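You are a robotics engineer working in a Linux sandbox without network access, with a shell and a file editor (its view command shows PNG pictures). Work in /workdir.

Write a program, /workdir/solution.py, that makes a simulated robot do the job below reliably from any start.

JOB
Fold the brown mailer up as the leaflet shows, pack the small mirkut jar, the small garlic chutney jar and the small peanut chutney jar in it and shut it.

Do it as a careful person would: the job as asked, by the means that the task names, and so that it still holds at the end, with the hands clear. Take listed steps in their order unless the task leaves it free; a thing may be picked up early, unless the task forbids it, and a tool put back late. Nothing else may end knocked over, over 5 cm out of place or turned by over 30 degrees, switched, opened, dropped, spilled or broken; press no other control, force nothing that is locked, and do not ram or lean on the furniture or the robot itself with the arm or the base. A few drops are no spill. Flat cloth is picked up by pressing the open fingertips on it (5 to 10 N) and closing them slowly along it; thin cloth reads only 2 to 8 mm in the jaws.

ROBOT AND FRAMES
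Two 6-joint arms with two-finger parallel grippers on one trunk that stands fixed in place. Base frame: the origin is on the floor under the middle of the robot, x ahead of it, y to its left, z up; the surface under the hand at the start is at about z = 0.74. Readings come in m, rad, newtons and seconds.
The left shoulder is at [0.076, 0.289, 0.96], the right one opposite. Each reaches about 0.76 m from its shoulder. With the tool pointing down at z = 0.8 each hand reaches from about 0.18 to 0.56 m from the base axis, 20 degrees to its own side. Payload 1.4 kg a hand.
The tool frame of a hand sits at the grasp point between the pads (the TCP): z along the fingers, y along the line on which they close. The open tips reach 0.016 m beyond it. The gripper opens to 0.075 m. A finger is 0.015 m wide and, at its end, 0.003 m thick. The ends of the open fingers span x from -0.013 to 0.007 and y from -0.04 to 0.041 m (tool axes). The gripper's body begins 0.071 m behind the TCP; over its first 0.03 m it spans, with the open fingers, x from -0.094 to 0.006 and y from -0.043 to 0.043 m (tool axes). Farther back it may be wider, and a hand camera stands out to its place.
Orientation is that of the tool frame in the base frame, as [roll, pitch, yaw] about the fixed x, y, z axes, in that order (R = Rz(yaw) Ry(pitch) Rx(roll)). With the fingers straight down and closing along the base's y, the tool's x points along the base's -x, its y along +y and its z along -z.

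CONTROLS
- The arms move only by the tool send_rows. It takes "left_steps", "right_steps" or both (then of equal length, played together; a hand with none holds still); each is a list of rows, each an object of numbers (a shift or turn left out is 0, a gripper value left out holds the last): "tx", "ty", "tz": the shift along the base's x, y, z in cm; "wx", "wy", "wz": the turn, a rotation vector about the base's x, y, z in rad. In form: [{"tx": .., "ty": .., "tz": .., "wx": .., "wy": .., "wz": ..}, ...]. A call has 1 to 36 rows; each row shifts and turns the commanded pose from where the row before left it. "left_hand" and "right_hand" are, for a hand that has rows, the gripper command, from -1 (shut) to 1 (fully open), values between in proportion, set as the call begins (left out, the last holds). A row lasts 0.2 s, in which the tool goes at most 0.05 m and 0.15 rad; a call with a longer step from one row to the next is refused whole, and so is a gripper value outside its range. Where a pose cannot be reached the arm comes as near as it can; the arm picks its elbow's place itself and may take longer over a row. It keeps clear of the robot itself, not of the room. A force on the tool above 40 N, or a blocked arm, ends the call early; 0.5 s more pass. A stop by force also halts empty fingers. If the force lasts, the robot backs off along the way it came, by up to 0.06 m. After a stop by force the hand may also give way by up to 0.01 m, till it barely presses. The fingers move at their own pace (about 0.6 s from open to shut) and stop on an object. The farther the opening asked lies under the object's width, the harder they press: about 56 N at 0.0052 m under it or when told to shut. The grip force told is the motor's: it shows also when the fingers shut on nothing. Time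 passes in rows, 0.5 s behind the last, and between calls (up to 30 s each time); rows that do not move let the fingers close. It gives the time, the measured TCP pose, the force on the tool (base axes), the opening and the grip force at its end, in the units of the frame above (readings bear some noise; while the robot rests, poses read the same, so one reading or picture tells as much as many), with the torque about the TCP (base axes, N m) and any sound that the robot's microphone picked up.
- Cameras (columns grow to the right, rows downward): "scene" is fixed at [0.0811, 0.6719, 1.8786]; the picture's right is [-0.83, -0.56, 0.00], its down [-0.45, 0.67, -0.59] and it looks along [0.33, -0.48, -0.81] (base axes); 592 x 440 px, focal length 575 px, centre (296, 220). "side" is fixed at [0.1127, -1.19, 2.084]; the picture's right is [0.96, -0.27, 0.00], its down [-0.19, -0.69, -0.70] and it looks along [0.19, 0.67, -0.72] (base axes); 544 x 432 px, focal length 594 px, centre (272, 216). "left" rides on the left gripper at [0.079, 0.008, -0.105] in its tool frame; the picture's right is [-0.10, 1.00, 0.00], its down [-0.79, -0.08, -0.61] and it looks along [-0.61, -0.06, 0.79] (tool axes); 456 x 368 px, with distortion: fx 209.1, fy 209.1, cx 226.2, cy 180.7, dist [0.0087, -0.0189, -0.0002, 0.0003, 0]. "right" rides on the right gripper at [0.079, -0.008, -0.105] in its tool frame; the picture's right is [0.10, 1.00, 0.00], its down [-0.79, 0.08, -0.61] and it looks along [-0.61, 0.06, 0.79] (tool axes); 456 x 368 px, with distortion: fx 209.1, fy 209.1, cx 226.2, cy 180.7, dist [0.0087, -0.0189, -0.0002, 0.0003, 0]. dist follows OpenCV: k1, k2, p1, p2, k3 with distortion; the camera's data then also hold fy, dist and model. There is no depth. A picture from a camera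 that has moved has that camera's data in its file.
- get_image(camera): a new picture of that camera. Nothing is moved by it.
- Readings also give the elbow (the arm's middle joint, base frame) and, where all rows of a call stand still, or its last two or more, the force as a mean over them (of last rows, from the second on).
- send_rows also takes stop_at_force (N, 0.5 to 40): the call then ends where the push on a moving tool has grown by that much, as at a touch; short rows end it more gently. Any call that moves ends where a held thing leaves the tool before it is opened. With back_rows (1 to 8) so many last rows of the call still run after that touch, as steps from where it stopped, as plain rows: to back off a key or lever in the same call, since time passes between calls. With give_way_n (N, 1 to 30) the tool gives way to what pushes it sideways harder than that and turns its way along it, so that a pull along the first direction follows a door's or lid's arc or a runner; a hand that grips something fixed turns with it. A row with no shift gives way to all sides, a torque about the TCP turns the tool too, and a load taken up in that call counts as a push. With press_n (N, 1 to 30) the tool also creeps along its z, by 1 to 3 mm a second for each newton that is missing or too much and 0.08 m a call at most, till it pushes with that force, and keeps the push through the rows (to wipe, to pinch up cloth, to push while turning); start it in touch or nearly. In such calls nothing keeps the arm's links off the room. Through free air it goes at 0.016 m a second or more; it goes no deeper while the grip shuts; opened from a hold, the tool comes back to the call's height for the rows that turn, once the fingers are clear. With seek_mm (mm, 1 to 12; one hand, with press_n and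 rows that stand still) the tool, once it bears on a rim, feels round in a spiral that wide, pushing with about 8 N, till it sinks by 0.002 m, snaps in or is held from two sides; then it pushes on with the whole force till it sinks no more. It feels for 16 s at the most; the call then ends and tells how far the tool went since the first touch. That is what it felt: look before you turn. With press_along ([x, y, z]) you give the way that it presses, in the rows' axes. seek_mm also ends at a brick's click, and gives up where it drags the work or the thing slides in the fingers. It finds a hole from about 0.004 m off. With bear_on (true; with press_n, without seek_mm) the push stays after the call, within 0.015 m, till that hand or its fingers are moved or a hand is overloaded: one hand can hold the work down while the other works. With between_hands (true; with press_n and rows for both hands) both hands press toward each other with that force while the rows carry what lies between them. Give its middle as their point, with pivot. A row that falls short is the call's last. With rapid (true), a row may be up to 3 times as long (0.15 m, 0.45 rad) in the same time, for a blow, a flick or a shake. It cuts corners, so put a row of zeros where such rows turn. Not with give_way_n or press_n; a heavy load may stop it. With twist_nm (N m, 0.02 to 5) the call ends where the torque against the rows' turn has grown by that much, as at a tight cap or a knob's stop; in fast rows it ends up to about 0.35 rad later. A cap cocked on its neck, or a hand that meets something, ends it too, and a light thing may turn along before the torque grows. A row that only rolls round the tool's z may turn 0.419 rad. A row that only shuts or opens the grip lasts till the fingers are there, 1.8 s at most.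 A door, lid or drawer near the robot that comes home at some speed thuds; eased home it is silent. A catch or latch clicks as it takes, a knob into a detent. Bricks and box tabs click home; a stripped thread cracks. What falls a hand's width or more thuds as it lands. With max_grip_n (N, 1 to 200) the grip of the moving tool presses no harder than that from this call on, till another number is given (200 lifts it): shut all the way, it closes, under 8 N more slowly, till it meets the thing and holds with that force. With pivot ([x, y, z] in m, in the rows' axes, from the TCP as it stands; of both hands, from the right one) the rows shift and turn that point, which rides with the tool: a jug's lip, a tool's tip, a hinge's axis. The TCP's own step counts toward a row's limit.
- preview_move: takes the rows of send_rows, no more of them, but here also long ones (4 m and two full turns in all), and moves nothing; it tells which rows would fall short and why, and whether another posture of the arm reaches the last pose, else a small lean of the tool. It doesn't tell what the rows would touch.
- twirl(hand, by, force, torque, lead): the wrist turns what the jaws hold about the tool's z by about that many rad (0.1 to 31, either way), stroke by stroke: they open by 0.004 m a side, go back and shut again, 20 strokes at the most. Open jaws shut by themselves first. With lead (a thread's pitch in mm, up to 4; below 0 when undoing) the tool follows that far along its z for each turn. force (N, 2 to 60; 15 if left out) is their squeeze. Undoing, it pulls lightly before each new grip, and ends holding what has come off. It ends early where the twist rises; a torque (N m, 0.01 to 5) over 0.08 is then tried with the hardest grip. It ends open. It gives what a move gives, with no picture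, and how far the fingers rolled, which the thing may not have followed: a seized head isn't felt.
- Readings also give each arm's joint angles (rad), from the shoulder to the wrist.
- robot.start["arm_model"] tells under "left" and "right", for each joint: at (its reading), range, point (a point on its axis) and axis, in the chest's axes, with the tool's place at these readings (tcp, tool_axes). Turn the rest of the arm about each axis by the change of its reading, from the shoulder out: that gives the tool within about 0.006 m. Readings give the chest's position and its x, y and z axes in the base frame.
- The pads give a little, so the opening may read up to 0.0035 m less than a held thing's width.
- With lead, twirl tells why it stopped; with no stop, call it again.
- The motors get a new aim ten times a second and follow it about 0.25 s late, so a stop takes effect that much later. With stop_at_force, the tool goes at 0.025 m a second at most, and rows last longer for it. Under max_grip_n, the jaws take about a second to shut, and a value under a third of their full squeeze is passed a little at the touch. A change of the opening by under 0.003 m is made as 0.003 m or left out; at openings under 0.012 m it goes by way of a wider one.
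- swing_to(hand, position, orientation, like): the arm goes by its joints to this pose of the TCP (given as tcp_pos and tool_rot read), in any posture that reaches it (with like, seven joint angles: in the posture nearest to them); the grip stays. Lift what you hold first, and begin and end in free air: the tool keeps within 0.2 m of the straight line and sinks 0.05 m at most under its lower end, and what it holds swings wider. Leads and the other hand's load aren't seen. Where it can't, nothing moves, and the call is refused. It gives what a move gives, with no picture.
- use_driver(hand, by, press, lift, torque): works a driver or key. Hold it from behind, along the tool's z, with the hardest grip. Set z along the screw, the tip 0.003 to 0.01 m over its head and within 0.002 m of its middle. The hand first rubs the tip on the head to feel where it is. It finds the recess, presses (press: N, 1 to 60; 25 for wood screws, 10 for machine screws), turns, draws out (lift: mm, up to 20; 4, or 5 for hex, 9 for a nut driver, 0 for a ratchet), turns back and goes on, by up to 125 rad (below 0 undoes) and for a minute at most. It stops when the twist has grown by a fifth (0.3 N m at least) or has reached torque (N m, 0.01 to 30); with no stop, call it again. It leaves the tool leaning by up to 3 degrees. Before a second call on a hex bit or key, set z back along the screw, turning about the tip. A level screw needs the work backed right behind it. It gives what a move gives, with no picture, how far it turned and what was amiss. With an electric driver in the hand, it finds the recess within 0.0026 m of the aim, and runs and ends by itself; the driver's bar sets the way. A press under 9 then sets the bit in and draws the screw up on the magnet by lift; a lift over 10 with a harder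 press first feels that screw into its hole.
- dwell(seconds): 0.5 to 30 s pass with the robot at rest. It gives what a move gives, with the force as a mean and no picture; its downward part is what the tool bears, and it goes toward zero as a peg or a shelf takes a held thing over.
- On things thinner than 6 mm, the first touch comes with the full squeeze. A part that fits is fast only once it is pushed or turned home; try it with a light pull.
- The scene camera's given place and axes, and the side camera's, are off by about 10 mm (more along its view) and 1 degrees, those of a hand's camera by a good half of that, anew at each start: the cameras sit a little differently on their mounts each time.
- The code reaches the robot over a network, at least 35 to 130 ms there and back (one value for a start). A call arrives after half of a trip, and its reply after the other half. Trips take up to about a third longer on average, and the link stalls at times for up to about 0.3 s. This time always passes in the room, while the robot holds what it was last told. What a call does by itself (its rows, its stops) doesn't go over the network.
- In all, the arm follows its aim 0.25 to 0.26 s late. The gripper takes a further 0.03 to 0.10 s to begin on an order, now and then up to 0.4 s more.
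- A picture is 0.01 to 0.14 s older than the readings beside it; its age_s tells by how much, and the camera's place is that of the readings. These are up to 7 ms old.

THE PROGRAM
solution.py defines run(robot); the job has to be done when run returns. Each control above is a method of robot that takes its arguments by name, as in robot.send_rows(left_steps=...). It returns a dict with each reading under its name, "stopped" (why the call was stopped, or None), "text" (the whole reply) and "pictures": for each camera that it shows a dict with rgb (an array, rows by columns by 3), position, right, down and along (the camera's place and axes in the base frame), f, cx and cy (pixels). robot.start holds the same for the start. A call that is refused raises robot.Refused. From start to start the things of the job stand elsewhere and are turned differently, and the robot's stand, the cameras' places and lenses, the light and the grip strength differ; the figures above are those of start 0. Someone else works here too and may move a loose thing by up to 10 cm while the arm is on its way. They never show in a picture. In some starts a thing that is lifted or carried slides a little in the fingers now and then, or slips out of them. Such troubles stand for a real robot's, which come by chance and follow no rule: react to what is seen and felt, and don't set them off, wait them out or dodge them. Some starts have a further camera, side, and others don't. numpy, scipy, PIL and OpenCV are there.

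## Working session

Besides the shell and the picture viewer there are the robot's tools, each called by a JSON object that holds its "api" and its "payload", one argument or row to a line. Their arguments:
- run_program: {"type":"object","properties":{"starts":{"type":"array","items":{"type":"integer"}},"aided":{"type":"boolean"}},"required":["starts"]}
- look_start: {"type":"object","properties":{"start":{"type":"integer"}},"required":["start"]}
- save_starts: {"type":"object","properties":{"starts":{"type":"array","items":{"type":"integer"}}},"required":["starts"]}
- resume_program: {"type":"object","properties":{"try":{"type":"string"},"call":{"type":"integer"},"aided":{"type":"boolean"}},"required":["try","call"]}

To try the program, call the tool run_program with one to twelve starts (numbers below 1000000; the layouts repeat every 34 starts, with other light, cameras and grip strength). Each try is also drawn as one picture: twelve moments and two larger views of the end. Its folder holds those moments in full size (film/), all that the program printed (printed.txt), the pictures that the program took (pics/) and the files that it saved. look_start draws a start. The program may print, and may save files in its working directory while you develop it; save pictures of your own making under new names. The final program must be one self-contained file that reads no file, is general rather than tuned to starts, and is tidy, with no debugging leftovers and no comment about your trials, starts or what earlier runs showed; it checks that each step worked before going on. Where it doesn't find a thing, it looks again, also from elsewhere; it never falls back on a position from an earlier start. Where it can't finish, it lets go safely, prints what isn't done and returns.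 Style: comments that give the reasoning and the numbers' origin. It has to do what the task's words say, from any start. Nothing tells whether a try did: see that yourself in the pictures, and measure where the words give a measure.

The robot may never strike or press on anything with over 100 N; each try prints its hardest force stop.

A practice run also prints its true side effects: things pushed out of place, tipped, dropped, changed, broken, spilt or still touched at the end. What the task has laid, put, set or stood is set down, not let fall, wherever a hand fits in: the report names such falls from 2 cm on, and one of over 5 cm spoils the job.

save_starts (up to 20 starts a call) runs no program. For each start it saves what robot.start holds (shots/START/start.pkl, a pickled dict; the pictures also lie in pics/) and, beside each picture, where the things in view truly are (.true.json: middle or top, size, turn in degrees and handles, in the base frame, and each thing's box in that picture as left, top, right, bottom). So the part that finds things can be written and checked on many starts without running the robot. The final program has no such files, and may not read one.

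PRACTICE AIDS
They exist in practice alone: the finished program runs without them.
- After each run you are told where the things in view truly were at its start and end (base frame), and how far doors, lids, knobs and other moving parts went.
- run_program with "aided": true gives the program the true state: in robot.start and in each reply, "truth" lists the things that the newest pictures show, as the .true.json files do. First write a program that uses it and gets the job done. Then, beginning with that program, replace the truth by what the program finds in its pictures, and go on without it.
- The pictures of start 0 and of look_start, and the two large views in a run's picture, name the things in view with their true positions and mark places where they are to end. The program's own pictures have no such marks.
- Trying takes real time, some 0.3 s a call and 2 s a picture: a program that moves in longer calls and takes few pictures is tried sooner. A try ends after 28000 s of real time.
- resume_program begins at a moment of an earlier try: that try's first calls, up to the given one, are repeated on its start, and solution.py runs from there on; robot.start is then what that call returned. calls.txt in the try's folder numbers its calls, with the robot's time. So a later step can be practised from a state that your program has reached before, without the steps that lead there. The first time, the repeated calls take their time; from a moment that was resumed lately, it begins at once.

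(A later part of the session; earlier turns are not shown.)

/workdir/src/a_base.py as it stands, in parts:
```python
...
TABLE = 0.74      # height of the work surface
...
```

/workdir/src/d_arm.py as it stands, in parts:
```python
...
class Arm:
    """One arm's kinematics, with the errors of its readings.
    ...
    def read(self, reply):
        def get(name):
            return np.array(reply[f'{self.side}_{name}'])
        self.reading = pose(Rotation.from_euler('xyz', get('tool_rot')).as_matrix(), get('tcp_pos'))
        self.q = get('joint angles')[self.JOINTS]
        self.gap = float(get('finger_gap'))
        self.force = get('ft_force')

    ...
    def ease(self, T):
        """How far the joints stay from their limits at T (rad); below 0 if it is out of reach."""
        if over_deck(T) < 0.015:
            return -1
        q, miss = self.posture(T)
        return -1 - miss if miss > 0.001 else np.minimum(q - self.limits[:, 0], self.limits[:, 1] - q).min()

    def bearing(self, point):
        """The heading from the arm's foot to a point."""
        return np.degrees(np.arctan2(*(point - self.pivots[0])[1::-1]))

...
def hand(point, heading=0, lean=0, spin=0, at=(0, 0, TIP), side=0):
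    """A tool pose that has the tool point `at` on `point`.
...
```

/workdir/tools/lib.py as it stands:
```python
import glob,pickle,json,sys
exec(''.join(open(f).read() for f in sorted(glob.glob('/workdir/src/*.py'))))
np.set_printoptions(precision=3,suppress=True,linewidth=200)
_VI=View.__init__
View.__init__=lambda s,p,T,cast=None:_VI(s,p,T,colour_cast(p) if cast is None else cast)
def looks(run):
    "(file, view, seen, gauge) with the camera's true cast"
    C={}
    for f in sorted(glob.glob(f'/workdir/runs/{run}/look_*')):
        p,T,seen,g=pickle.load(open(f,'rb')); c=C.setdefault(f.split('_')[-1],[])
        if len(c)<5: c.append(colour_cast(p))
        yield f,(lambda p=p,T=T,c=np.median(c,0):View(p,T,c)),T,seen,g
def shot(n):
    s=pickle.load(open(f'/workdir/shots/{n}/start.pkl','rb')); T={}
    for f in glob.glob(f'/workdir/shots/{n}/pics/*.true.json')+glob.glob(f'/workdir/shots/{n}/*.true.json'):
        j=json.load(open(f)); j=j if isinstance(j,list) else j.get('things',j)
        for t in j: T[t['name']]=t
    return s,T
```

```bash
cd /workdir && sed -n '/    def ease/,$p' src/d_arm.py; cat tools/dbg.py | head -120
```

```text
    def ease(self, T):
        """How far the joints stay from their limits at T (rad); below 0 if it is out of reach."""
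        if over_deck(T) < 0.015:
            return -1
        q, miss = self.posture(T)
        return -1 - miss if miss > 0.001 else np.minimum(q - self.limits[:, 0], self.limits[:, 1] - q).min()

    def bearing(self, point):
        """The heading from the arm's foot to a point."""
        return np.degrees(np.arctan2(*(point - self.pivots[0])[1::-1]))

    def pushing(self, T, force, at=(0, 0, TIP)):
        """The pose to aim for so that the tool, held up at T, pushes with this force at its point `at`."""
        q, _ = self.posture(T)
        lead = self.levers(q, at) @ np.asarray(force, float) / self.STIFFNESS
        # An arm that trails its command by about 0.17 m counts as blocked.
        ahead = q + lead * 0.155 / max(0.155, np.linalg.norm(offset(self.chain(q + lead)[0], self.chain(q)[0])[:3]))
        return self.true(self.chain(ahead)[0], ahead) @ inverse(self.true(self.chain(q)[0], q)) @ T

    def calibrate(self):
        """Fit the errors to the camera poses sighted so far; returns the largest miss at the fingertips."""
        # Expected sizes: 2 degrees a joint; 20 mm and 1 degree at the foot.
        expected = np.r_[[0.035] * 6, [0.02] * 3, 0.015, 0.015, 0.03]

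        def misses(errors):
            return np.concatenate([weight @ offset(seen, self.true(reading, q, errors) @ self.mount)
                                   for reading, q, seen, weight in self.sightings] + [errors / expected])
        self.errors = least_squares(misses, self.errors, loss='soft_l1', f_scale=2, x_scale=1e-2, xtol=1e-4).x
        return max(np.linalg.norm(offset(seen @ inverse(self.mount), self.true(reading, q))[:3])
                   for reading, q, seen, _ in self.sightings)


def hand(point, heading=0, lean=0, spin=0, at=(0, 0, TIP), side=0):
    """A tool pose that has the tool point `at` on `point`.

    The fingers point down, swung by `side` to the left of `heading` and by `lean` toward it. With spin 0 the camera
    trails and the fingers close across the heading; spin turns the tool about its own
    axis, anticlockwise as seen from above.
    """
    R = turn(Z, heading) @ turn(Y, -lean) @ turn(X, side) @ turn(Z, spin) @ np.diag([-1.0, 1.0, -1.0])
    return pose(R, np.asarray(point, float) - R @ np.asarray(at, float))


def blend(A, B, t):
    return nudged(A, t * offset(B, A))


def rows(plans):
    """The rows of send_rows that lead from each planned command to the next."""
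    def row(a, b):
        step = offset(b[0], a[0]) * [100, 100, 100, 1, 1, 1]
        return dict(zip(('tx', 'ty', 'tz', 'wx', 'wy', 'wz'), np.round(step, 6).tolist()))
    return {arm.side + '_steps': list(map(row, plan, plan[1:])) for arm, plan in plans.items()}


class Rig:
    """The robot, moved and seen in true coordinates."""
    carrying = False
    clicks = 0

    def __init__(self, robot):
        self.robot = robot
        self.arms = {side: Arm(side, robot.start) for side in ('left', 'right')}
        self.left, self.right = self.arms.values()
        self.fixed = {name: given_pose(picture) for name, picture in robot.start['pictures'].items()
                      if name not in self.arms}
        self.reply = robot.start
        self.casts = {}

    def look(self, camera):
        picture = self.robot.get_image(camera=camera)['pictures'][camera]
        casts = self.casts.setdefault(camera, [])
        if len(casts) < 5:  # the first pictures show much of the table and the card
            casts.append(colour_cast(picture))
        T = self.fixed[camera] if camera in self.fixed else self.arms[camera].tool @ self.arms[camera].mount
        return View(picture, T, np.median(casts, 0))

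    def take(self, reply):
        self.reply = reply
        self.clicks += reply.get('heard', '').count('click')
        for arm in self.arms.values():
            arm.read(reply)

    def move(self, paths, speed=0.15, hold=0, gaps=None, **options):
        """Lead each arm of `paths` through its poses, in step."""
        paths = {arm: [path] if isinstance(path, np.ndarray) else list(path) for arm, path in paths.items()}
        tracks = {arm: [arm.aim] for arm in paths}
        for k in range(max(1, *map(len, paths.values()))):
            legs = {arm: (tracks[arm][-1], path[k] if k < len(path) else tracks[arm][-1])
                    for arm, path in paths.items()}
            spans = np.array([offset(b, a) for a, b in legs.values()])
            # A row may turn 0.15 rad; slow moves also turn more slowly.
            n = max(np.linalg.norm(spans[:, :3], axis=1).max() / (speed * ROW),
                    np.linalg.norm(spans[:, 3:], axis=1).max() / min(0.135, 0.05 + speed))
            n = max(1, int(np.ceil(n - 0.01)))
            for arm, (a, b) in legs.items():
                tracks[arm] += [blend(a, b, (i + 1) / n) for i in range(n)]
        joints, leads = {}, {}
        for arm, track in tracks.items():
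            q, joints[arm] = arm.command_q - arm.lead, []
            for T in track[1:]:
                q, miss = arm.joints_for(T, q)
                if miss > 0.02:
                    raise Blocked('a place is out of reach')
                leads[arm] = arm.levers(q) @ arm.load / arm.STIFFNESS
                joints[arm].append(q + leads[arm])
        plans = self.plan(joints, 0.049)
        if plans is None:
            raise Blocked('an arm would meet the robot')
        for arm in paths:
            arm.lead = leads[arm]
        self.play(plans, hold, gaps or {}, options)

    def swing(self, goals, speed=0.25, hold=0, gaps=None):
        """Take each arm to its pose by turning its joints evenly; for free air only."""
        joints = {}
        for arm, T in goals.items():
            q, miss = arm.posture(T)
            if miss > 0.02:
                raise Blocked('a place is out of reach')
            joints[arm] = [q]
        plans = self.plan(joints, min(0.049, speed * ROW))
        for arm in goals:
            arm.load, arm.lead = np.zeros(3), np.zeros(6)
        if plans is None:  # leave the way to the robot
            for arm in goals:
                self.anchor(arm, arm.spared(joints[arm][0], 2))
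            plans = {arm: [(arm.command, arm.command_q)] * 2 for arm in goals}
        self.play(plans, hold, gaps or {}, {})
        for arm in goals:
            if arm.lost:
                self.anchor(arm, arm.command_q)

    def anchor(self, arm, q):
        """Rows are relative, so an error in the command would stay for good. swing_to sets it outright."""
        T = arm.chain(q)[0]
        try:
            self.take(self.robot.swing_to(hand=arm.side, position=T[:3, 3].tolist(), like=np.insert(q, 2, 0).tolist(),
                                          orientation=Rotation.from_matrix(T[:3, :3]).as_euler('xyz').tolist()))
        except self.robot.Refused as reason:
            raise Blocked(str(reason))
        arm.command, arm.command_q, arm.lost = T, q, False
        self.halted()

    def plan(self, joints, longest):
        """For each arm, its command row by row through these joint angles; None if the robot can't follow."""
        for care in range(3):
            plans = {arm: [(arm.command, arm.command_q)] for arm in joints}
            for goals in zip(*joints.values()):
                legs = {arm: (plans[arm][-1], arm.spared(q, care)) for arm, q in zip(joints, goals)}
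                n, excess = 0, 2
                while excess > 1:  # as many rows as it takes to keep each within the limits of a row
                    n = max(n + 1, int(n * excess) - 1)
                    parts = {arm: arm.sweep(*first, last, n) for arm, (first, last) in legs.items()}
                    spans = np.array([offset(b[0], a[0]) for part in parts.values() for a, b in zip(part, part[1:])])
                    excess = max(np.linalg.norm(spans[:, :3], axis=1).max() / longest,
                                 np.linalg.norm(spans[:, 3:], axis=1).max() / 0.148)
                for arm, part in parts.items():
                    plans[arm] += part[1:]
            # A row that falls short leaves the command where only the robot knows it, so ask first.
            picks = np.unique(np.linspace(0, len(plans[arm]) - 1, 37).round().astype(int))
            preview = self.robot.preview_move(**rows({arm: [plan[k] for k in picks] for arm, plan in plans.items()}))
            if 'fall short' not in preview['text']:
                return plans
        return None

    def halted(self):
        """Follow the robot in resetting the commands if the last call was cut short; says why it was."""
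        reason = self.reply['stopped'] or ''
        short = [arm for arm in self.arms.values() if any(key.startswith(arm.side + ' hand out of') for key in self.reply)]
        for arm in self.arms.values() if reason else short:
            arm.resync()
        return reason or ('out of reach' if short else '')

    def play(self, plans, hold, gaps, options):
        """Send the planned rows and `hold` rows of rest, 36 a call."""
        plans = {arm: plan + plan[-1:] * hold for arm, plan in plans.items()}
        while (length := len(next(iter(plans.values())))) > 1:
            hands = {arm.side + '_hand': float(np.clip(2 * gaps[arm] / MAX_GAP - 1, -1, 1)) for arm in plans if arm in gaps}
            self.take(self.robot.send_rows(**rows({arm: plan[:37] for arm, plan in plans.items()}), **hands, **options))
            idle = {arm: [(arm.command, arm.command_q)] * length for arm in self.arms.values()}
            reason, done = self.halted(), min(36, length - 1)
            if not reason:
                plans = {arm: plan[done:] for arm, plan in plans.items()}
                for arm, plan in plans.items():
                    arm.command, arm.command_q = plan[0]
            elif 'left the tool' in reason and not self.carrying:
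                # Card that turns between the fingers counts as lost, which also takes the push off
                # the other hand. Lead both back to the plan.
                done = min(done, int(re.search(r'row (\d+)', reason).group(1)))
                plans = {arm: [(blend(arm.command, plan[done][0], t), plan[done][1]) for t in np.arange(5) / 5] + plan[done:]
                         for arm, plan in (idle | plans).items()}
            else:
                raise Blocked('a hand was stopped: ' + reason)

    def grip(self, gaps, hold=3, **options):
        """Set the openings of these arms and wait for the fingers."""
        self.move({arm: [] for arm in gaps}, hold=hold, gaps=gaps, **options)

    def follow(self, paths, most, speed=0.1, gaps=None, **options):
        """As move, but after each pose the arms take up the load that held them back,
        up to `most` newtons, so that they keep to their paths under it."""
        paths = {arm: [path] if isinstance(path, np.ndarray) else list(path) for arm, path in paths.items()}
        for k in range(max(map(len, paths.values()))):
            self.move({arm: path[k:k + 1] for arm, path in paths.items()}, speed, gaps=gaps, **options)
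            for arm in paths:
                arm.take_up(most)

    def settle(self, *arms, most=5, within=0.0015):
        """Bring the fingertips to where they are meant to be, with `most` newtons at most."""
        for _ in range(3):
            if max(np.linalg.norm(arm.lag) for arm in arms) < within:
                break
            for arm in arms:
                arm.take_up(most)
            self.move({arm: [] for arm in arms}, hold=1)

    def dwell(self, seconds):
        self.take(self.robot.dwell(seconds=seconds))


# ---------------------------------------------------------------- DEV ONLY
import pickle, os, time
np.set_printoptions(precision=1,suppress=True,linewidth=200)
SH={'front wall':'F','back wall':'B','right front ear':'rfe','left front ear':'lfe','right back ear':'rbe','left back ear':'lbe','right outer wall':'rO','right wall top':'rT','right inner wall':'rI','left outer wall':'lO','left wall top':'lT','left inner wall':'lI','lid':'L','right lid wing':'rW','left lid wing':'lW','tuck flap':'T'}
LONG={'F':'front','B':'back','rfe':'right front ear','lfe':'left front ear','rbe':'right back ear','lbe':'left back ear','rO':'right outer','rT':'right rim','rI':'right inner','lO':'left outer','lT':'left rim','lI':'left inner','L':'lid','rW':'right wing','lW':'left wing','T':'tuck'}
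class G: n=0; gauge=np.eye(4); ang={}; seen={}
_take=Rig.take
def take(self,reply):
    _take(self,reply)
    for t in reply.get('truth',[]): G.seen[t['name']]=t
    extra={k:v for k,v in reply.items() if not any(k.endswith(e) for e in ('stopped','so far','text','_pos','_rot','force','moment','_gap','angles','elbow','z of','position','axes','truth','pictures','arm_model')) and k!='t'}
    if extra: print('   extra',extra)
    if reply.get('stopped'): print('   STOP',reply['stopped'])
Rig.take=take
def truth(rig): return {t['name']:t for t in rig.reply.get('truth',[])}
def true_box(rig):
    m=truth(rig).get('brown mailer') or G.seen['brown mailer']; return G.gauge@on_table(*m['centre'][:2],m['yaw']+90)
def true_angles(rig): return {LONG[v]:G.seen['brown mailer '+k]['now'] for k,v in SH.items() if 'brown mailer '+k in G.seen}
def say(rig,tag='',*arms,box=None):
    T=truth(rig); o=f"[{rig.reply['t']:.0f}] {tag}: "
    if 'brown mailer' in T: m=T['brown mailer']; o+=f"({m['centre'][0]*1e3:.0f},{m['centre'][1]*1e3:.0f},{m['centre'][2]*1e3-741:.0f}) y{m['yaw']+90:.0f} t{m['tilt']} "
    o+=' '.join(f"{v}{'=' if 'brown mailer '+k in T else '~'}{G.seen['brown mailer '+k]['now']:.0f}" for k,v in SH.items() if 'brown mailer '+k in G.seen and abs(G.seen['brown mailer '+k]['now'])>1.5 and v not in getattr(G,'hide',()))
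    for a in arms:
        b=true_box(rig) if box is None else box; e=offset(a.aim,a.tool); Rb=b[:3,:3]
        o+=f"\n    {a.side[0]} tip{apply(inverse(b)@a.tool,[0,0,TIP])*1e3} lag{a.lag@Rb*1e3}{np.degrees(e[3:]@Rb).round()} E{a.effort@Rb} g{a.gap*1e3:.1f}"
    print(o)
def snap(rig,tag,cams=('scene','side','left','right'),box=None):
    out={};Ts={}
    for c in cams:
        if c not in rig.fixed and c not in rig.arms: continue
        r=rig.robot.get_image(camera=c); out[c]=r['pictures'][c]; Ts[c]=rig.fixed[c] if c in rig.fixed else rig.arms[c].tool@rig.arms[c].mount
        if 'truth' in r:
            rig.reply['truth']=r['truth']
            for t in r['truth']: G.seen[t['name']]=t
    d=dict(pics=out,Ts=Ts,last={k:v for k,v in rig.reply.items() if k!='pictures'},tools={s:(a.tool,a.gap) for s,a in rig.arms.items()},gauge=G.gauge,ang=true_angles(rig))
    if box is not None: d['centre']=box[:3,3]+[0,0,.04]; d['box']=box
    elif G.seen: d['box']=true_box(rig)
    pickle.dump(d,open(f'snap_{G.n:02d}_{tag.replace(" ","_")}.pkl','wb')); G.n+=1
def startno(): return os.getcwd().split('start')[-1].split('_')[0]
def begin(robot):
    robot=Counted(robot); rig=Rig(robot); rig.take(robot.start); G.rig=rig
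    for t in robot.start.get('truth',[]): G.seen[t['name']]=t
    return rig
def regauge(rig,box):
    G.gauge=np.eye(4); G.gauge=box@inverse(true_box(rig)); print('gauge',offset(box,inverse(G.gauge)@box)*[1e3,1e3,1e3,57,57,57])
    for a in rig.arms.values(): print(' ',a.side,len(a.sightings),np.degrees(a.errors[:6]),a.errors[6:9]*1e3,np.degrees(a.errors[9:]))
def err(A,B): e=offset(A,B); return np.r_[e[:2]*1e3,(np.degrees(e[5])+90)%180-90]
_cal=Arm.calibrate
def _cal2(self):
    self.worst=_cal(self); return self.worst
Arm.calibrate=_cal2

_cf=Arm.joints_for
def joints_for(self,T,q):
    o=_cf(self,T,q); G.miss=max(getattr(G,'miss',0),o[1]); return o
Arm.joints_for=joints_for
_mv=Rig.move
def move(self,*a,**k):
    G.miss=0; o=_mv(self,*a,**k)
    if G.miss>0.002: print(f'   MISS {G.miss*1e3:.0f} mm')
    return o
Rig.move=move


# ---- collision cloud of a hand (tool frame) and arm
from scipy.spatial import cKDTree, ConvexHull
def _hull(P,step=.006):
    P=np.array(P,float)/1e3; out=[]
    for s in ConvexHull(P).simplices:
        a,b,c=P[s]; n=int(max(np.linalg.norm(b-a),np.linalg.norm(c-a),np.linalg.norm(c-b))/step)+1
        out+=[a+(b-a)*i/n+(c-a)*j/n for i in range(n+1) for j in range(n+1-i)]
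    return np.unique(np.round(np.array(out)/.002),axis=0)*.002
_F=_hull([(x,y,z) for x0,x1,t,z in((-6,7,2.7,16),(-25,7,7.4,-11),(-41,7,17,-34),(-55,7,21,-46),(-94,7,23,-64)) for x in(x0,x1) for y in(0,t)])
_c=[(np.cos(a),np.sin(a)) for a in np.arange(0,6.28,.524)]
_B=np.vstack([_hull([(x,y,z) for x in(-94,6) for y in(-45,45) for z in(-68,-101)]),_hull([(-44+34*c,34*s,z) for c,s in _c for z in(-101,-200)]),
   _hull([(x,y,z) for x in(72,98) for y in(-20,20) for z in(-97,-124)]),_hull([(x,y,z) for x in(0,80) for y in(-6,6) for z in(-110,-124)])])
def cloud(arm,T,gap,q=None):
    P=apply(T,np.vstack([_B,_F+[0,gap/2,0],(_F+[0,gap/2,0])*[1,-1,1]]))
    if q is not None:
        _,pv,ax=arm.chain(q); j4=apply(T,mm(-44,0,-166)); ex=[]
        for a,b,r in((pv[2],pv[3],.035),(pv[3],j4,.042)):
            u=unit(np.cross(b-a,[.3,.5,.8])); v=np.cross(unit(b-a),u)
            ex+=[a+(b-a)*t+r*(c*u+s*v) for t in np.linspace(-.1,1.1,16) for c,s in _c]
        out=-np.cross(ax[3],unit(j4-pv[3])); v=np.cross(out,ax[3])
        ex+=[j4+out*t+r*(c*ax[3]+s*v) for t,r in((.03,.038),(.045,.038),(.06,.038),(.075,.038),(.088,.038),(.1,.034),(.103,.018)) for c,s in _c]
        P=np.vstack([P,ex])
    return P
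def deck(P): return np.maximum(P[:,0]-.15,P[:,2]-.845).min()
def clear(A,B): return cKDTree(A).query(B,distance_upper_bound=.2)[0].min()
_play=Rig.play
def play(self,plans,hold,gaps,options):
    t0=time.process_time(); n=len(next(iter(plans.values()))); worst=(1,0); low=dk=1
    if getattr(G,'check',True):
      for i in sorted(set(list(range(n-1,0,-4)))):
        C=[]
        for a in (self.left,self.right):
            c,q=plans[a][i] if a in plans else (a.command,a.command_q); C.append(cloud(a,c,gaps.get(a,a.gap),q))
            T=a.true(c,q); T[2,3]+=max(0,TABLE-apply(T,[0,0,TIP])[2]); low=min(low,apply(T,_B)[:,2].min()-TABLE)
        dk=min(dk,deck(C[0]),deck(C[1]))
        d,j=cKDTree(C[0][::3]).query(C[1][::3],distance_upper_bound=.2); k=d.argmin()
        if d[k]<worst[0]: worst=(d[k],i,*[apply(inverse((plans[a][i] if a in plans else (a.command,))[0]),P)*1e3 for a,P in((self.left,C[0][::3][j[k]]),(self.right,C[1][::3][k]))])
      if worst[0]<.008: print(f'   CLOSE hands {worst[0]*1e3:.0f} mm at row {worst[1]}/{n} l{worst[2].round()} r{worst[3].round()}')
      if dk<.02 and getattr(G,'dry',0): print(f'   DECK {dk*1e3:.0f} mm')
      if low<.012: print(f'   LOW body {low*1e3:.0f} mm')
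    o=_play(self,plans,hold,gaps,options)
    return o
Rig.play=play

# ---- checkpoints: mark(job,'name') saves; resume('RUN','name') restores when run through resume_program
class Counted:
    def __init__(s,r,n=0): s._r=r; G.calls=n; s.start=r.start; s.Refused=r.Refused
    def __getattr__(s,k):
        f=getattr(s._r,k)
        def g(*a,**kw):
            G.calls+=1; o=f(*a,**kw)
            if k=='preview_move' and 'fall short' in o['text']: print('   SHORT',[(n[:5],v[v.index('('):][:90]) for n,v in o.items() if 'fall short' in n])
            return o
        return g
def mark(rig,name,*state):
    d={k:v for k,v in vars(rig).items() if k not in('robot','arms','left','right')}
```

```bash
cd /workdir && sed -n '120,$p' tools/dbg.py | cut -c1-260; cat tools/dry.py | cut -c1-200; cat > /tmp/a.py <<'E'
exec(open('/workdir/tools/lib.py').read())
s,_=shot(0); R=Arm('right',s); print(np.degrees(R.limits).round())
for p in ((.33,-.15),(.42,-.15),(.45,-.3),(.55,-.3),(.6,-.2)):
    P=np.r_[p,TABLE+.012]; print(p, 'r',round(np.linalg.norm((P-R.pivots[0])[:2]),2))
    for spin in (0,180):
        for lean in (42,30,15):
            print('  spin',spin,'lean',lean,''.join('#' if (e:=R.ease(hand(P,R.bearing(P)+h,lean,spin)))>.08 else '+' if e>0 else '.' for h in range(-180,180,15)))
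E
python3 /tmp/a.py
```

```text
    d={k:v for k,v in vars(rig).items() if k not in('robot','arms','left','right')}
    pickle.dump((d,{s:vars(a) for s,a in rig.arms.items()},state,G.calls,G.gauge,G.seen),open(f'mark_{name}.pkl','wb')); print(f'== {name} call {G.calls}')
def restore(robot,run,name):
    import glob
    d,arms,state,n,G.gauge,G.seen=pickle.load(open(glob.glob(f'/workdir/runs/{run}*/mark_{name}.pkl')[0],'rb'))
    rig=Rig.__new__(Rig); rig.casts={}; vars(rig).update(d); rig.arms={s:Arm.__new__(Arm) for s in arms}
    for s in arms: vars(rig.arms[s]).update(arms[s])
    for a in rig.arms.values(): a.load=getattr(a,'load',np.zeros(3)); a.lead=getattr(a,'lead',np.zeros(6)); a.limits[2,0]=.35
    rig.left,rig.right=rig.arms.values(); rig.robot=Counted(robot,n)
    if 'truth' in robot.start: rig.reply['truth']=robot.start['truth']
    return (rig,*state)
up=lambda T,z: pose(p=z*Z/1e3)@T
cs=lambda a:(np.cos(np.radians(a)),np.sin(np.radians(a)))

AB={'bottom':'t'}|{v:k for k,v in LONG.items()}
_ff=fit_folds
def fit_folds(views,box,angles,expected):
    box,A=_ff(views,box,angles,expected); rig=G.rig
    if G.seen:
        TA=true_angles(rig); m=G.seen['brown mailer']; TA['bottom']=m['tilt']; tb=true_box(rig); e=err(box,tb@pose(p=mm(-56.5*(1-cs(m['tilt'])[0]),0,0)))
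        pickle.dump(dict(pics=dict(G.pics),Ts=dict(zip(('left','right'),[v.T for v in views])),last={},tilt=m['tilt'],ang=TA,box=tb,expected=expected),open(f"snap_{G.n:02d}_{getattr(G,'tag','loc').replace(' ','_')}.pkl",'wb')); G.n+=1
        G.last=getattr(G,'last',{}); ch=' '.join(f"{AB[k]}{v:.0f}"+(f">{A[k]:.0f}" if abs(A[k]-v)>4.5 else '') for k,v in TA.items() if abs(v-G.last.get(k,0))>3.5 or abs(A[k]-v)>4.5 or k in expected); G.last=TA
        print(f"LOC [{rig.reply['t']:.0f}] {getattr(G,'tag','')}: ({tb[0,3]*1e3:.0f},{tb[1,3]*1e3:.0f},{yaw_of(tb):.0f})"+(f" ERR{e}" if abs(e).max()>3 else ''),ch)
    else: print(f"LOC [{rig.reply['t']:.0f}] {getattr(G,'tag','')}: ({box[0,3]*1e3:.0f},{box[1,3]*1e3:.0f},{yaw_of(box):.0f})",{k:round(float(A[k])) for k in expected})
    return box,A
Job.note=lambda self,tag,*arms: say(self.rig,tag,*arms,box=self.box)
def jmark(job,name): mark(job.rig,name,{k:(vars(v) if k=='table' else v) for k,v in vars(job).items() if k not in('rig','views')})
def jrestore(robot,run,name):
    rig,d=restore(robot,run,name); job=Job.__new__(Job); vars(job).update(d); job.rig=G.rig=rig; job.expected={}
    if 'table' in d: job.table=Table.__new__(Table); vars(job.table).update(d['table'])
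    return job
def ang(rig,*k): a=true_angles(rig); return ' '.join(f"{n}={a[LONG[n]]:.1f}" for n in k if LONG[n] in a)

def _nj(self,name,seen):
    if f'small {name} jar' in G.seen: print('   jar err',(seen-apply(G.gauge,np.array(G.seen[f'small {name} jar']['centre'])+[0,0,.022]))*1e3)
Job.note_jar=_nj
_jc=Job.calibrate
def _jc2(self):
    o=_jc(self); print('cal',[(len(a.sightings),round(float(a.worst)*1e3,1)) for a in self.rig.arms.values()]); G.seen and regauge(self.rig,self.box); G.views=o; return o
Job.calibrate=_jc2
_ft,_fm=fit_tray,fit_mailer
def fit_tray(views,T):
    T=_ft(views,T)
    if T is None: print('   tray None err 999')
    elif 'jar tray' in G.seen: print('   tray',T[:2,3]*1e3,round(yaw_of(T)),'err',err(T,true_tray()))
    return T
_fo=Job.fit_outline
def _fo2(self,views,g):
    T=_fo(self,views,g)
    if G.seen: print('   mailer',T[:2,3]*1e3,round(yaw_of(T)),'err',err(T,true_box(G.rig)))
    return T
Job.fit_outline=_fo2
_look=Rig.look
class Tap:
    def __init__(s,rig): s.rig,s.r=rig,rig.robot
    def get_image(s,camera):
        p=s.p=s.r.get_image(camera=camera)
        if 'truth' in p:
            s.rig.reply['truth']=p['truth']
            for t in p['truth']: G.seen[t['name']]=t
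        return p
def look(self,camera):
    tap=self.robot=Tap(self)
    try: v=_look(self,camera)
    finally: self.robot=tap.r
    picture=tap.p['pictures'][camera]; G.pics=getattr(G,'pics',{})|{camera:picture}
    G.looks=getattr(G,'looks',0)+1; pickle.dump((picture,v.T,dict(G.seen),G.gauge),open(f'look_{G.looks:03d}_{camera}.pkl','wb')); return v
Rig.look=look
_att=Job.attempt
def attempt(self,step,*a):
    n=step.__name__+''.join('_'+getattr(x,'side',x)[0] for x in a[:1]); G.cnt=getattr(G,'cnt',{}); G.cnt[n]=G.cnt.get(n,0)+1
    jmark(self,n+(str(G.cnt[n]) if G.cnt[n]>1 else '')); return _att(self,step,*a)
Job.attempt=attempt
def whole(job,parts=None):
    import traceback
    try:
        if parts is None: job.do()
        for p in parts or (): getattr(job,p)()
        print('DONE')
    except Exception as e:
        traceback.print_exc(file=open('tb.txt','w')); print('FAILED',repr(e),traceback.extract_tb(e.__traceback__)[-1][1:3])
    print('\n'*1900)
def _after(name,f):
    g=getattr(Job,name)
    def h(self,*a):
        o=g(self,*a); f(self); return o
    setattr(Job,name,h)
_after('make_room',lambda job:cv2.imwrite('free.png',(job.table.free*255).astype('u1').T[::-1,::-1]))
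_after('pack',lambda job:(jars(job),setattr(G,'hide',TRAY)))
_after('close_up',lambda job:(jars(job),jmark(job,'closed')))
def jars(job):
    if not G.seen: return
    b=inverse(true_box(job.rig))@G.gauge
    print('   jars',[(apply(b,t['centre'])*1e3,t.get('tilt')) for k,t in G.seen.items() if k.endswith(' jar') and 'small' in k])

TRAY='F B rfe lfe rbe lbe rO rT rI lO lT lI'.split()
def sync(rig):
    for a in rig.arms.values(): a.resync()
    for a in rig.arms.values(): rig.anchor(a,a.q)
def sync0(rig):
    "after a replay: provoke a stop so that command = measured pose"
    for k in range(6):
        r=rig.robot.send_rows(left_steps=[{'tz':.4}]*3,right_steps=[{'tz':.4,'tx':.1}]*3,stop_at_force=.5); rig.take(r)
        if r['stopped']: break
    for a in rig.arms.values(): a.resync()
def note(tag,*arms):
    if hasattr(G,'rig') and G.seen: say(G.rig,tag,*arms)
def true_tray():
    t=G.seen['jar tray']
    return G.gauge@on_table(*t['centre'][:2],t['yaw'])
def trace(job,*arms):
    "print after every move"
    def move(self,*a,**k):
        o=_mv2(self,*a,**k); say(self,'',*arms); return o
    _mv2=Rig.move; Rig.move=move
"kinematic dry run: job=dry(x,y,yaw); then call steps. Reports MISS/CLOSE/DECK/LOW and joint margins"
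exec(open('/workdir/tools/off.py').read())
import os; os.makedirs('/tmp/dry',exist_ok=True); os.chdir('/tmp/dry')
class Fake:
    Refused=RuntimeError
    def __init__(s): s.start=FR.start; s.r={k:v for k,v in s.start.items() if k not in('pictures','arm_model')}; s.r['stopped']=None; s.k=Rig(FR); s.margin={}
    def send_rows(s,**kw):
        s.r=dict(s.r); s.r.pop('heard',None)
        for sd,a in s.k.arms.items():
            for st in kw.get(sd+'_steps',[]):
                d=np.array([st[k] for k in('tx','ty','tz','wx','wy','wz')])/[100,100,100,1,1,1]
                assert np.linalg.norm(d[:3])<=.0501 and np.linalg.norm(d[3:])<=.1501,d
                a.command=nudged(a.command,d); a.command_q,m=a.solve(a.command,a.command_q,a.limits)
                g=np.minimum(a.command_q-a.limits[:,0],a.limits[:,1]-a.command_q); s.margin[sd]=min(s.margin.get(sd,(9,0)),(g.min(),g.argmin()+1))
            s.r[sd+'_tcp_pos']=a.command[:3,3]; s.r[sd+'_tool_rot']=Rotation.from_matrix(a.command[:3,:3]).as_euler('xyz'); s.r[sd+'_joint angles']=np.insert(a.command_q,2,0)
            if sd+'_hand' in kw: s.r[sd+'_finger_gap']=max(getattr(s,'held',.003),(kw[sd+'_hand']+1)/2*MAX_GAP)
        s.r['t']+=.5+.2*max(len(kw.get(k,[])) for k in('left_steps','right_steps')); return s.r
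    def preview_move(s,**kw):
        for sd,a in s.k.arms.items():
            T=a.command
            for st in kw.get(sd+'_steps',[]):
                T=nudged(T,np.array([st[k] for k in('tx','ty','tz','wx','wy','wz')])/[100,100,100,1,1,1])
                if over_deck(T)<.012: print('   SHORT',sd,round(over_deck(T)*1e3)); return {'text':'would fall short'}
        return {'text':''}
    def swing_to(s,hand,position,orientation,like):
        a=s.k.arms[hand]; a.command=pose(Rotation.from_euler('xyz',orientation).as_matrix(),position); a.command_q=np.delete(like,2); print('   swing_to'); return s.send_rows(**{hand+'_steps':[dict.fr
    def dwell(s,seconds): s.r=dict(s.r,t=s.r['t']+seconds); return s.r
def dry(x,y,yaw=0,quiet=True):
    f=Fake(); rig=Rig(f); job=Job(rig); job.box=on_table(x,y,yaw); job.angles={'front':84,'back':82}
    job.locate=lambda *a,**k:None
    def note(tag,*a):
        o=' '.join(f"{k[0]}:j{j}={np.degrees(m):.0f}" for k,(m,j) in f.margin.items() if m<.1); f.margin={}
        if o or not quiet: print(f'  [{f.r["t"]:.0f}] {tag} {o}')
    job.note=note; rig.swing({a:parked(a) for a in rig.arms.values()}); return job
[[-148.  173.]
 [ -88.  118.]
 [  20.  175.]
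 [ -88.   88.]
 [   2.  178.]
 [-118.  118.]]
(0.33, -0.15) r 0.31
  spin 0 lean 42 ......###...#######.....
  spin 0 lean 30 .....+#############+....
  spin 0 lean 15 .....###############....
  spin 180 lean 42 ...#######.....#######..
  spin 180 lean 30 #########+.....+########
  spin 180 lean 15 #########.......########
(0.42, -0.15) r 0.39
  spin 0 lean 42 ......#############.....
  spin 0 lean 30 .....+#############+....
  spin 0 lean 15 .....###############....
  spin 180 lean 42 .....####.......####....
  spin 180 lean 30 ...+#####.......#####+..
  spin 180 lean 15 #########.......########
(0.45, -0.3) r 0.39
  spin 0 lean 42 ......#############.....
  spin 0 lean 30 .....+#############+....
  spin 0 lean 15 .....###############....
  spin 180 lean 42 .....####.......####....
  spin 180 lean 30 ...+#####.......#####+..
  spin 180 lean 15 #########.......########
(0.55, -0.3) r 0.49
  spin 0 lean 42 ......#############.....
  spin 0 lean 30 .....+#############+....
  spin 0 lean 15 .....###############....
  spin 180 lean 42 ......+##.......##+.....
  spin 180 lean 30 ......###.......###.....
  spin 180 lean 15 .....####.......####....
(0.6, -0.2) r 0.55
  spin 0 lean 42 .......###########......
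  spin 0 lean 30 .......###########......
  spin 0 lean 15 .........+#####+........
  spin 180 lean 42 .......##.......##......
  spin 180 lean 30 .......##.......##......
  spin 180 lean 15 .......##.......##......
```

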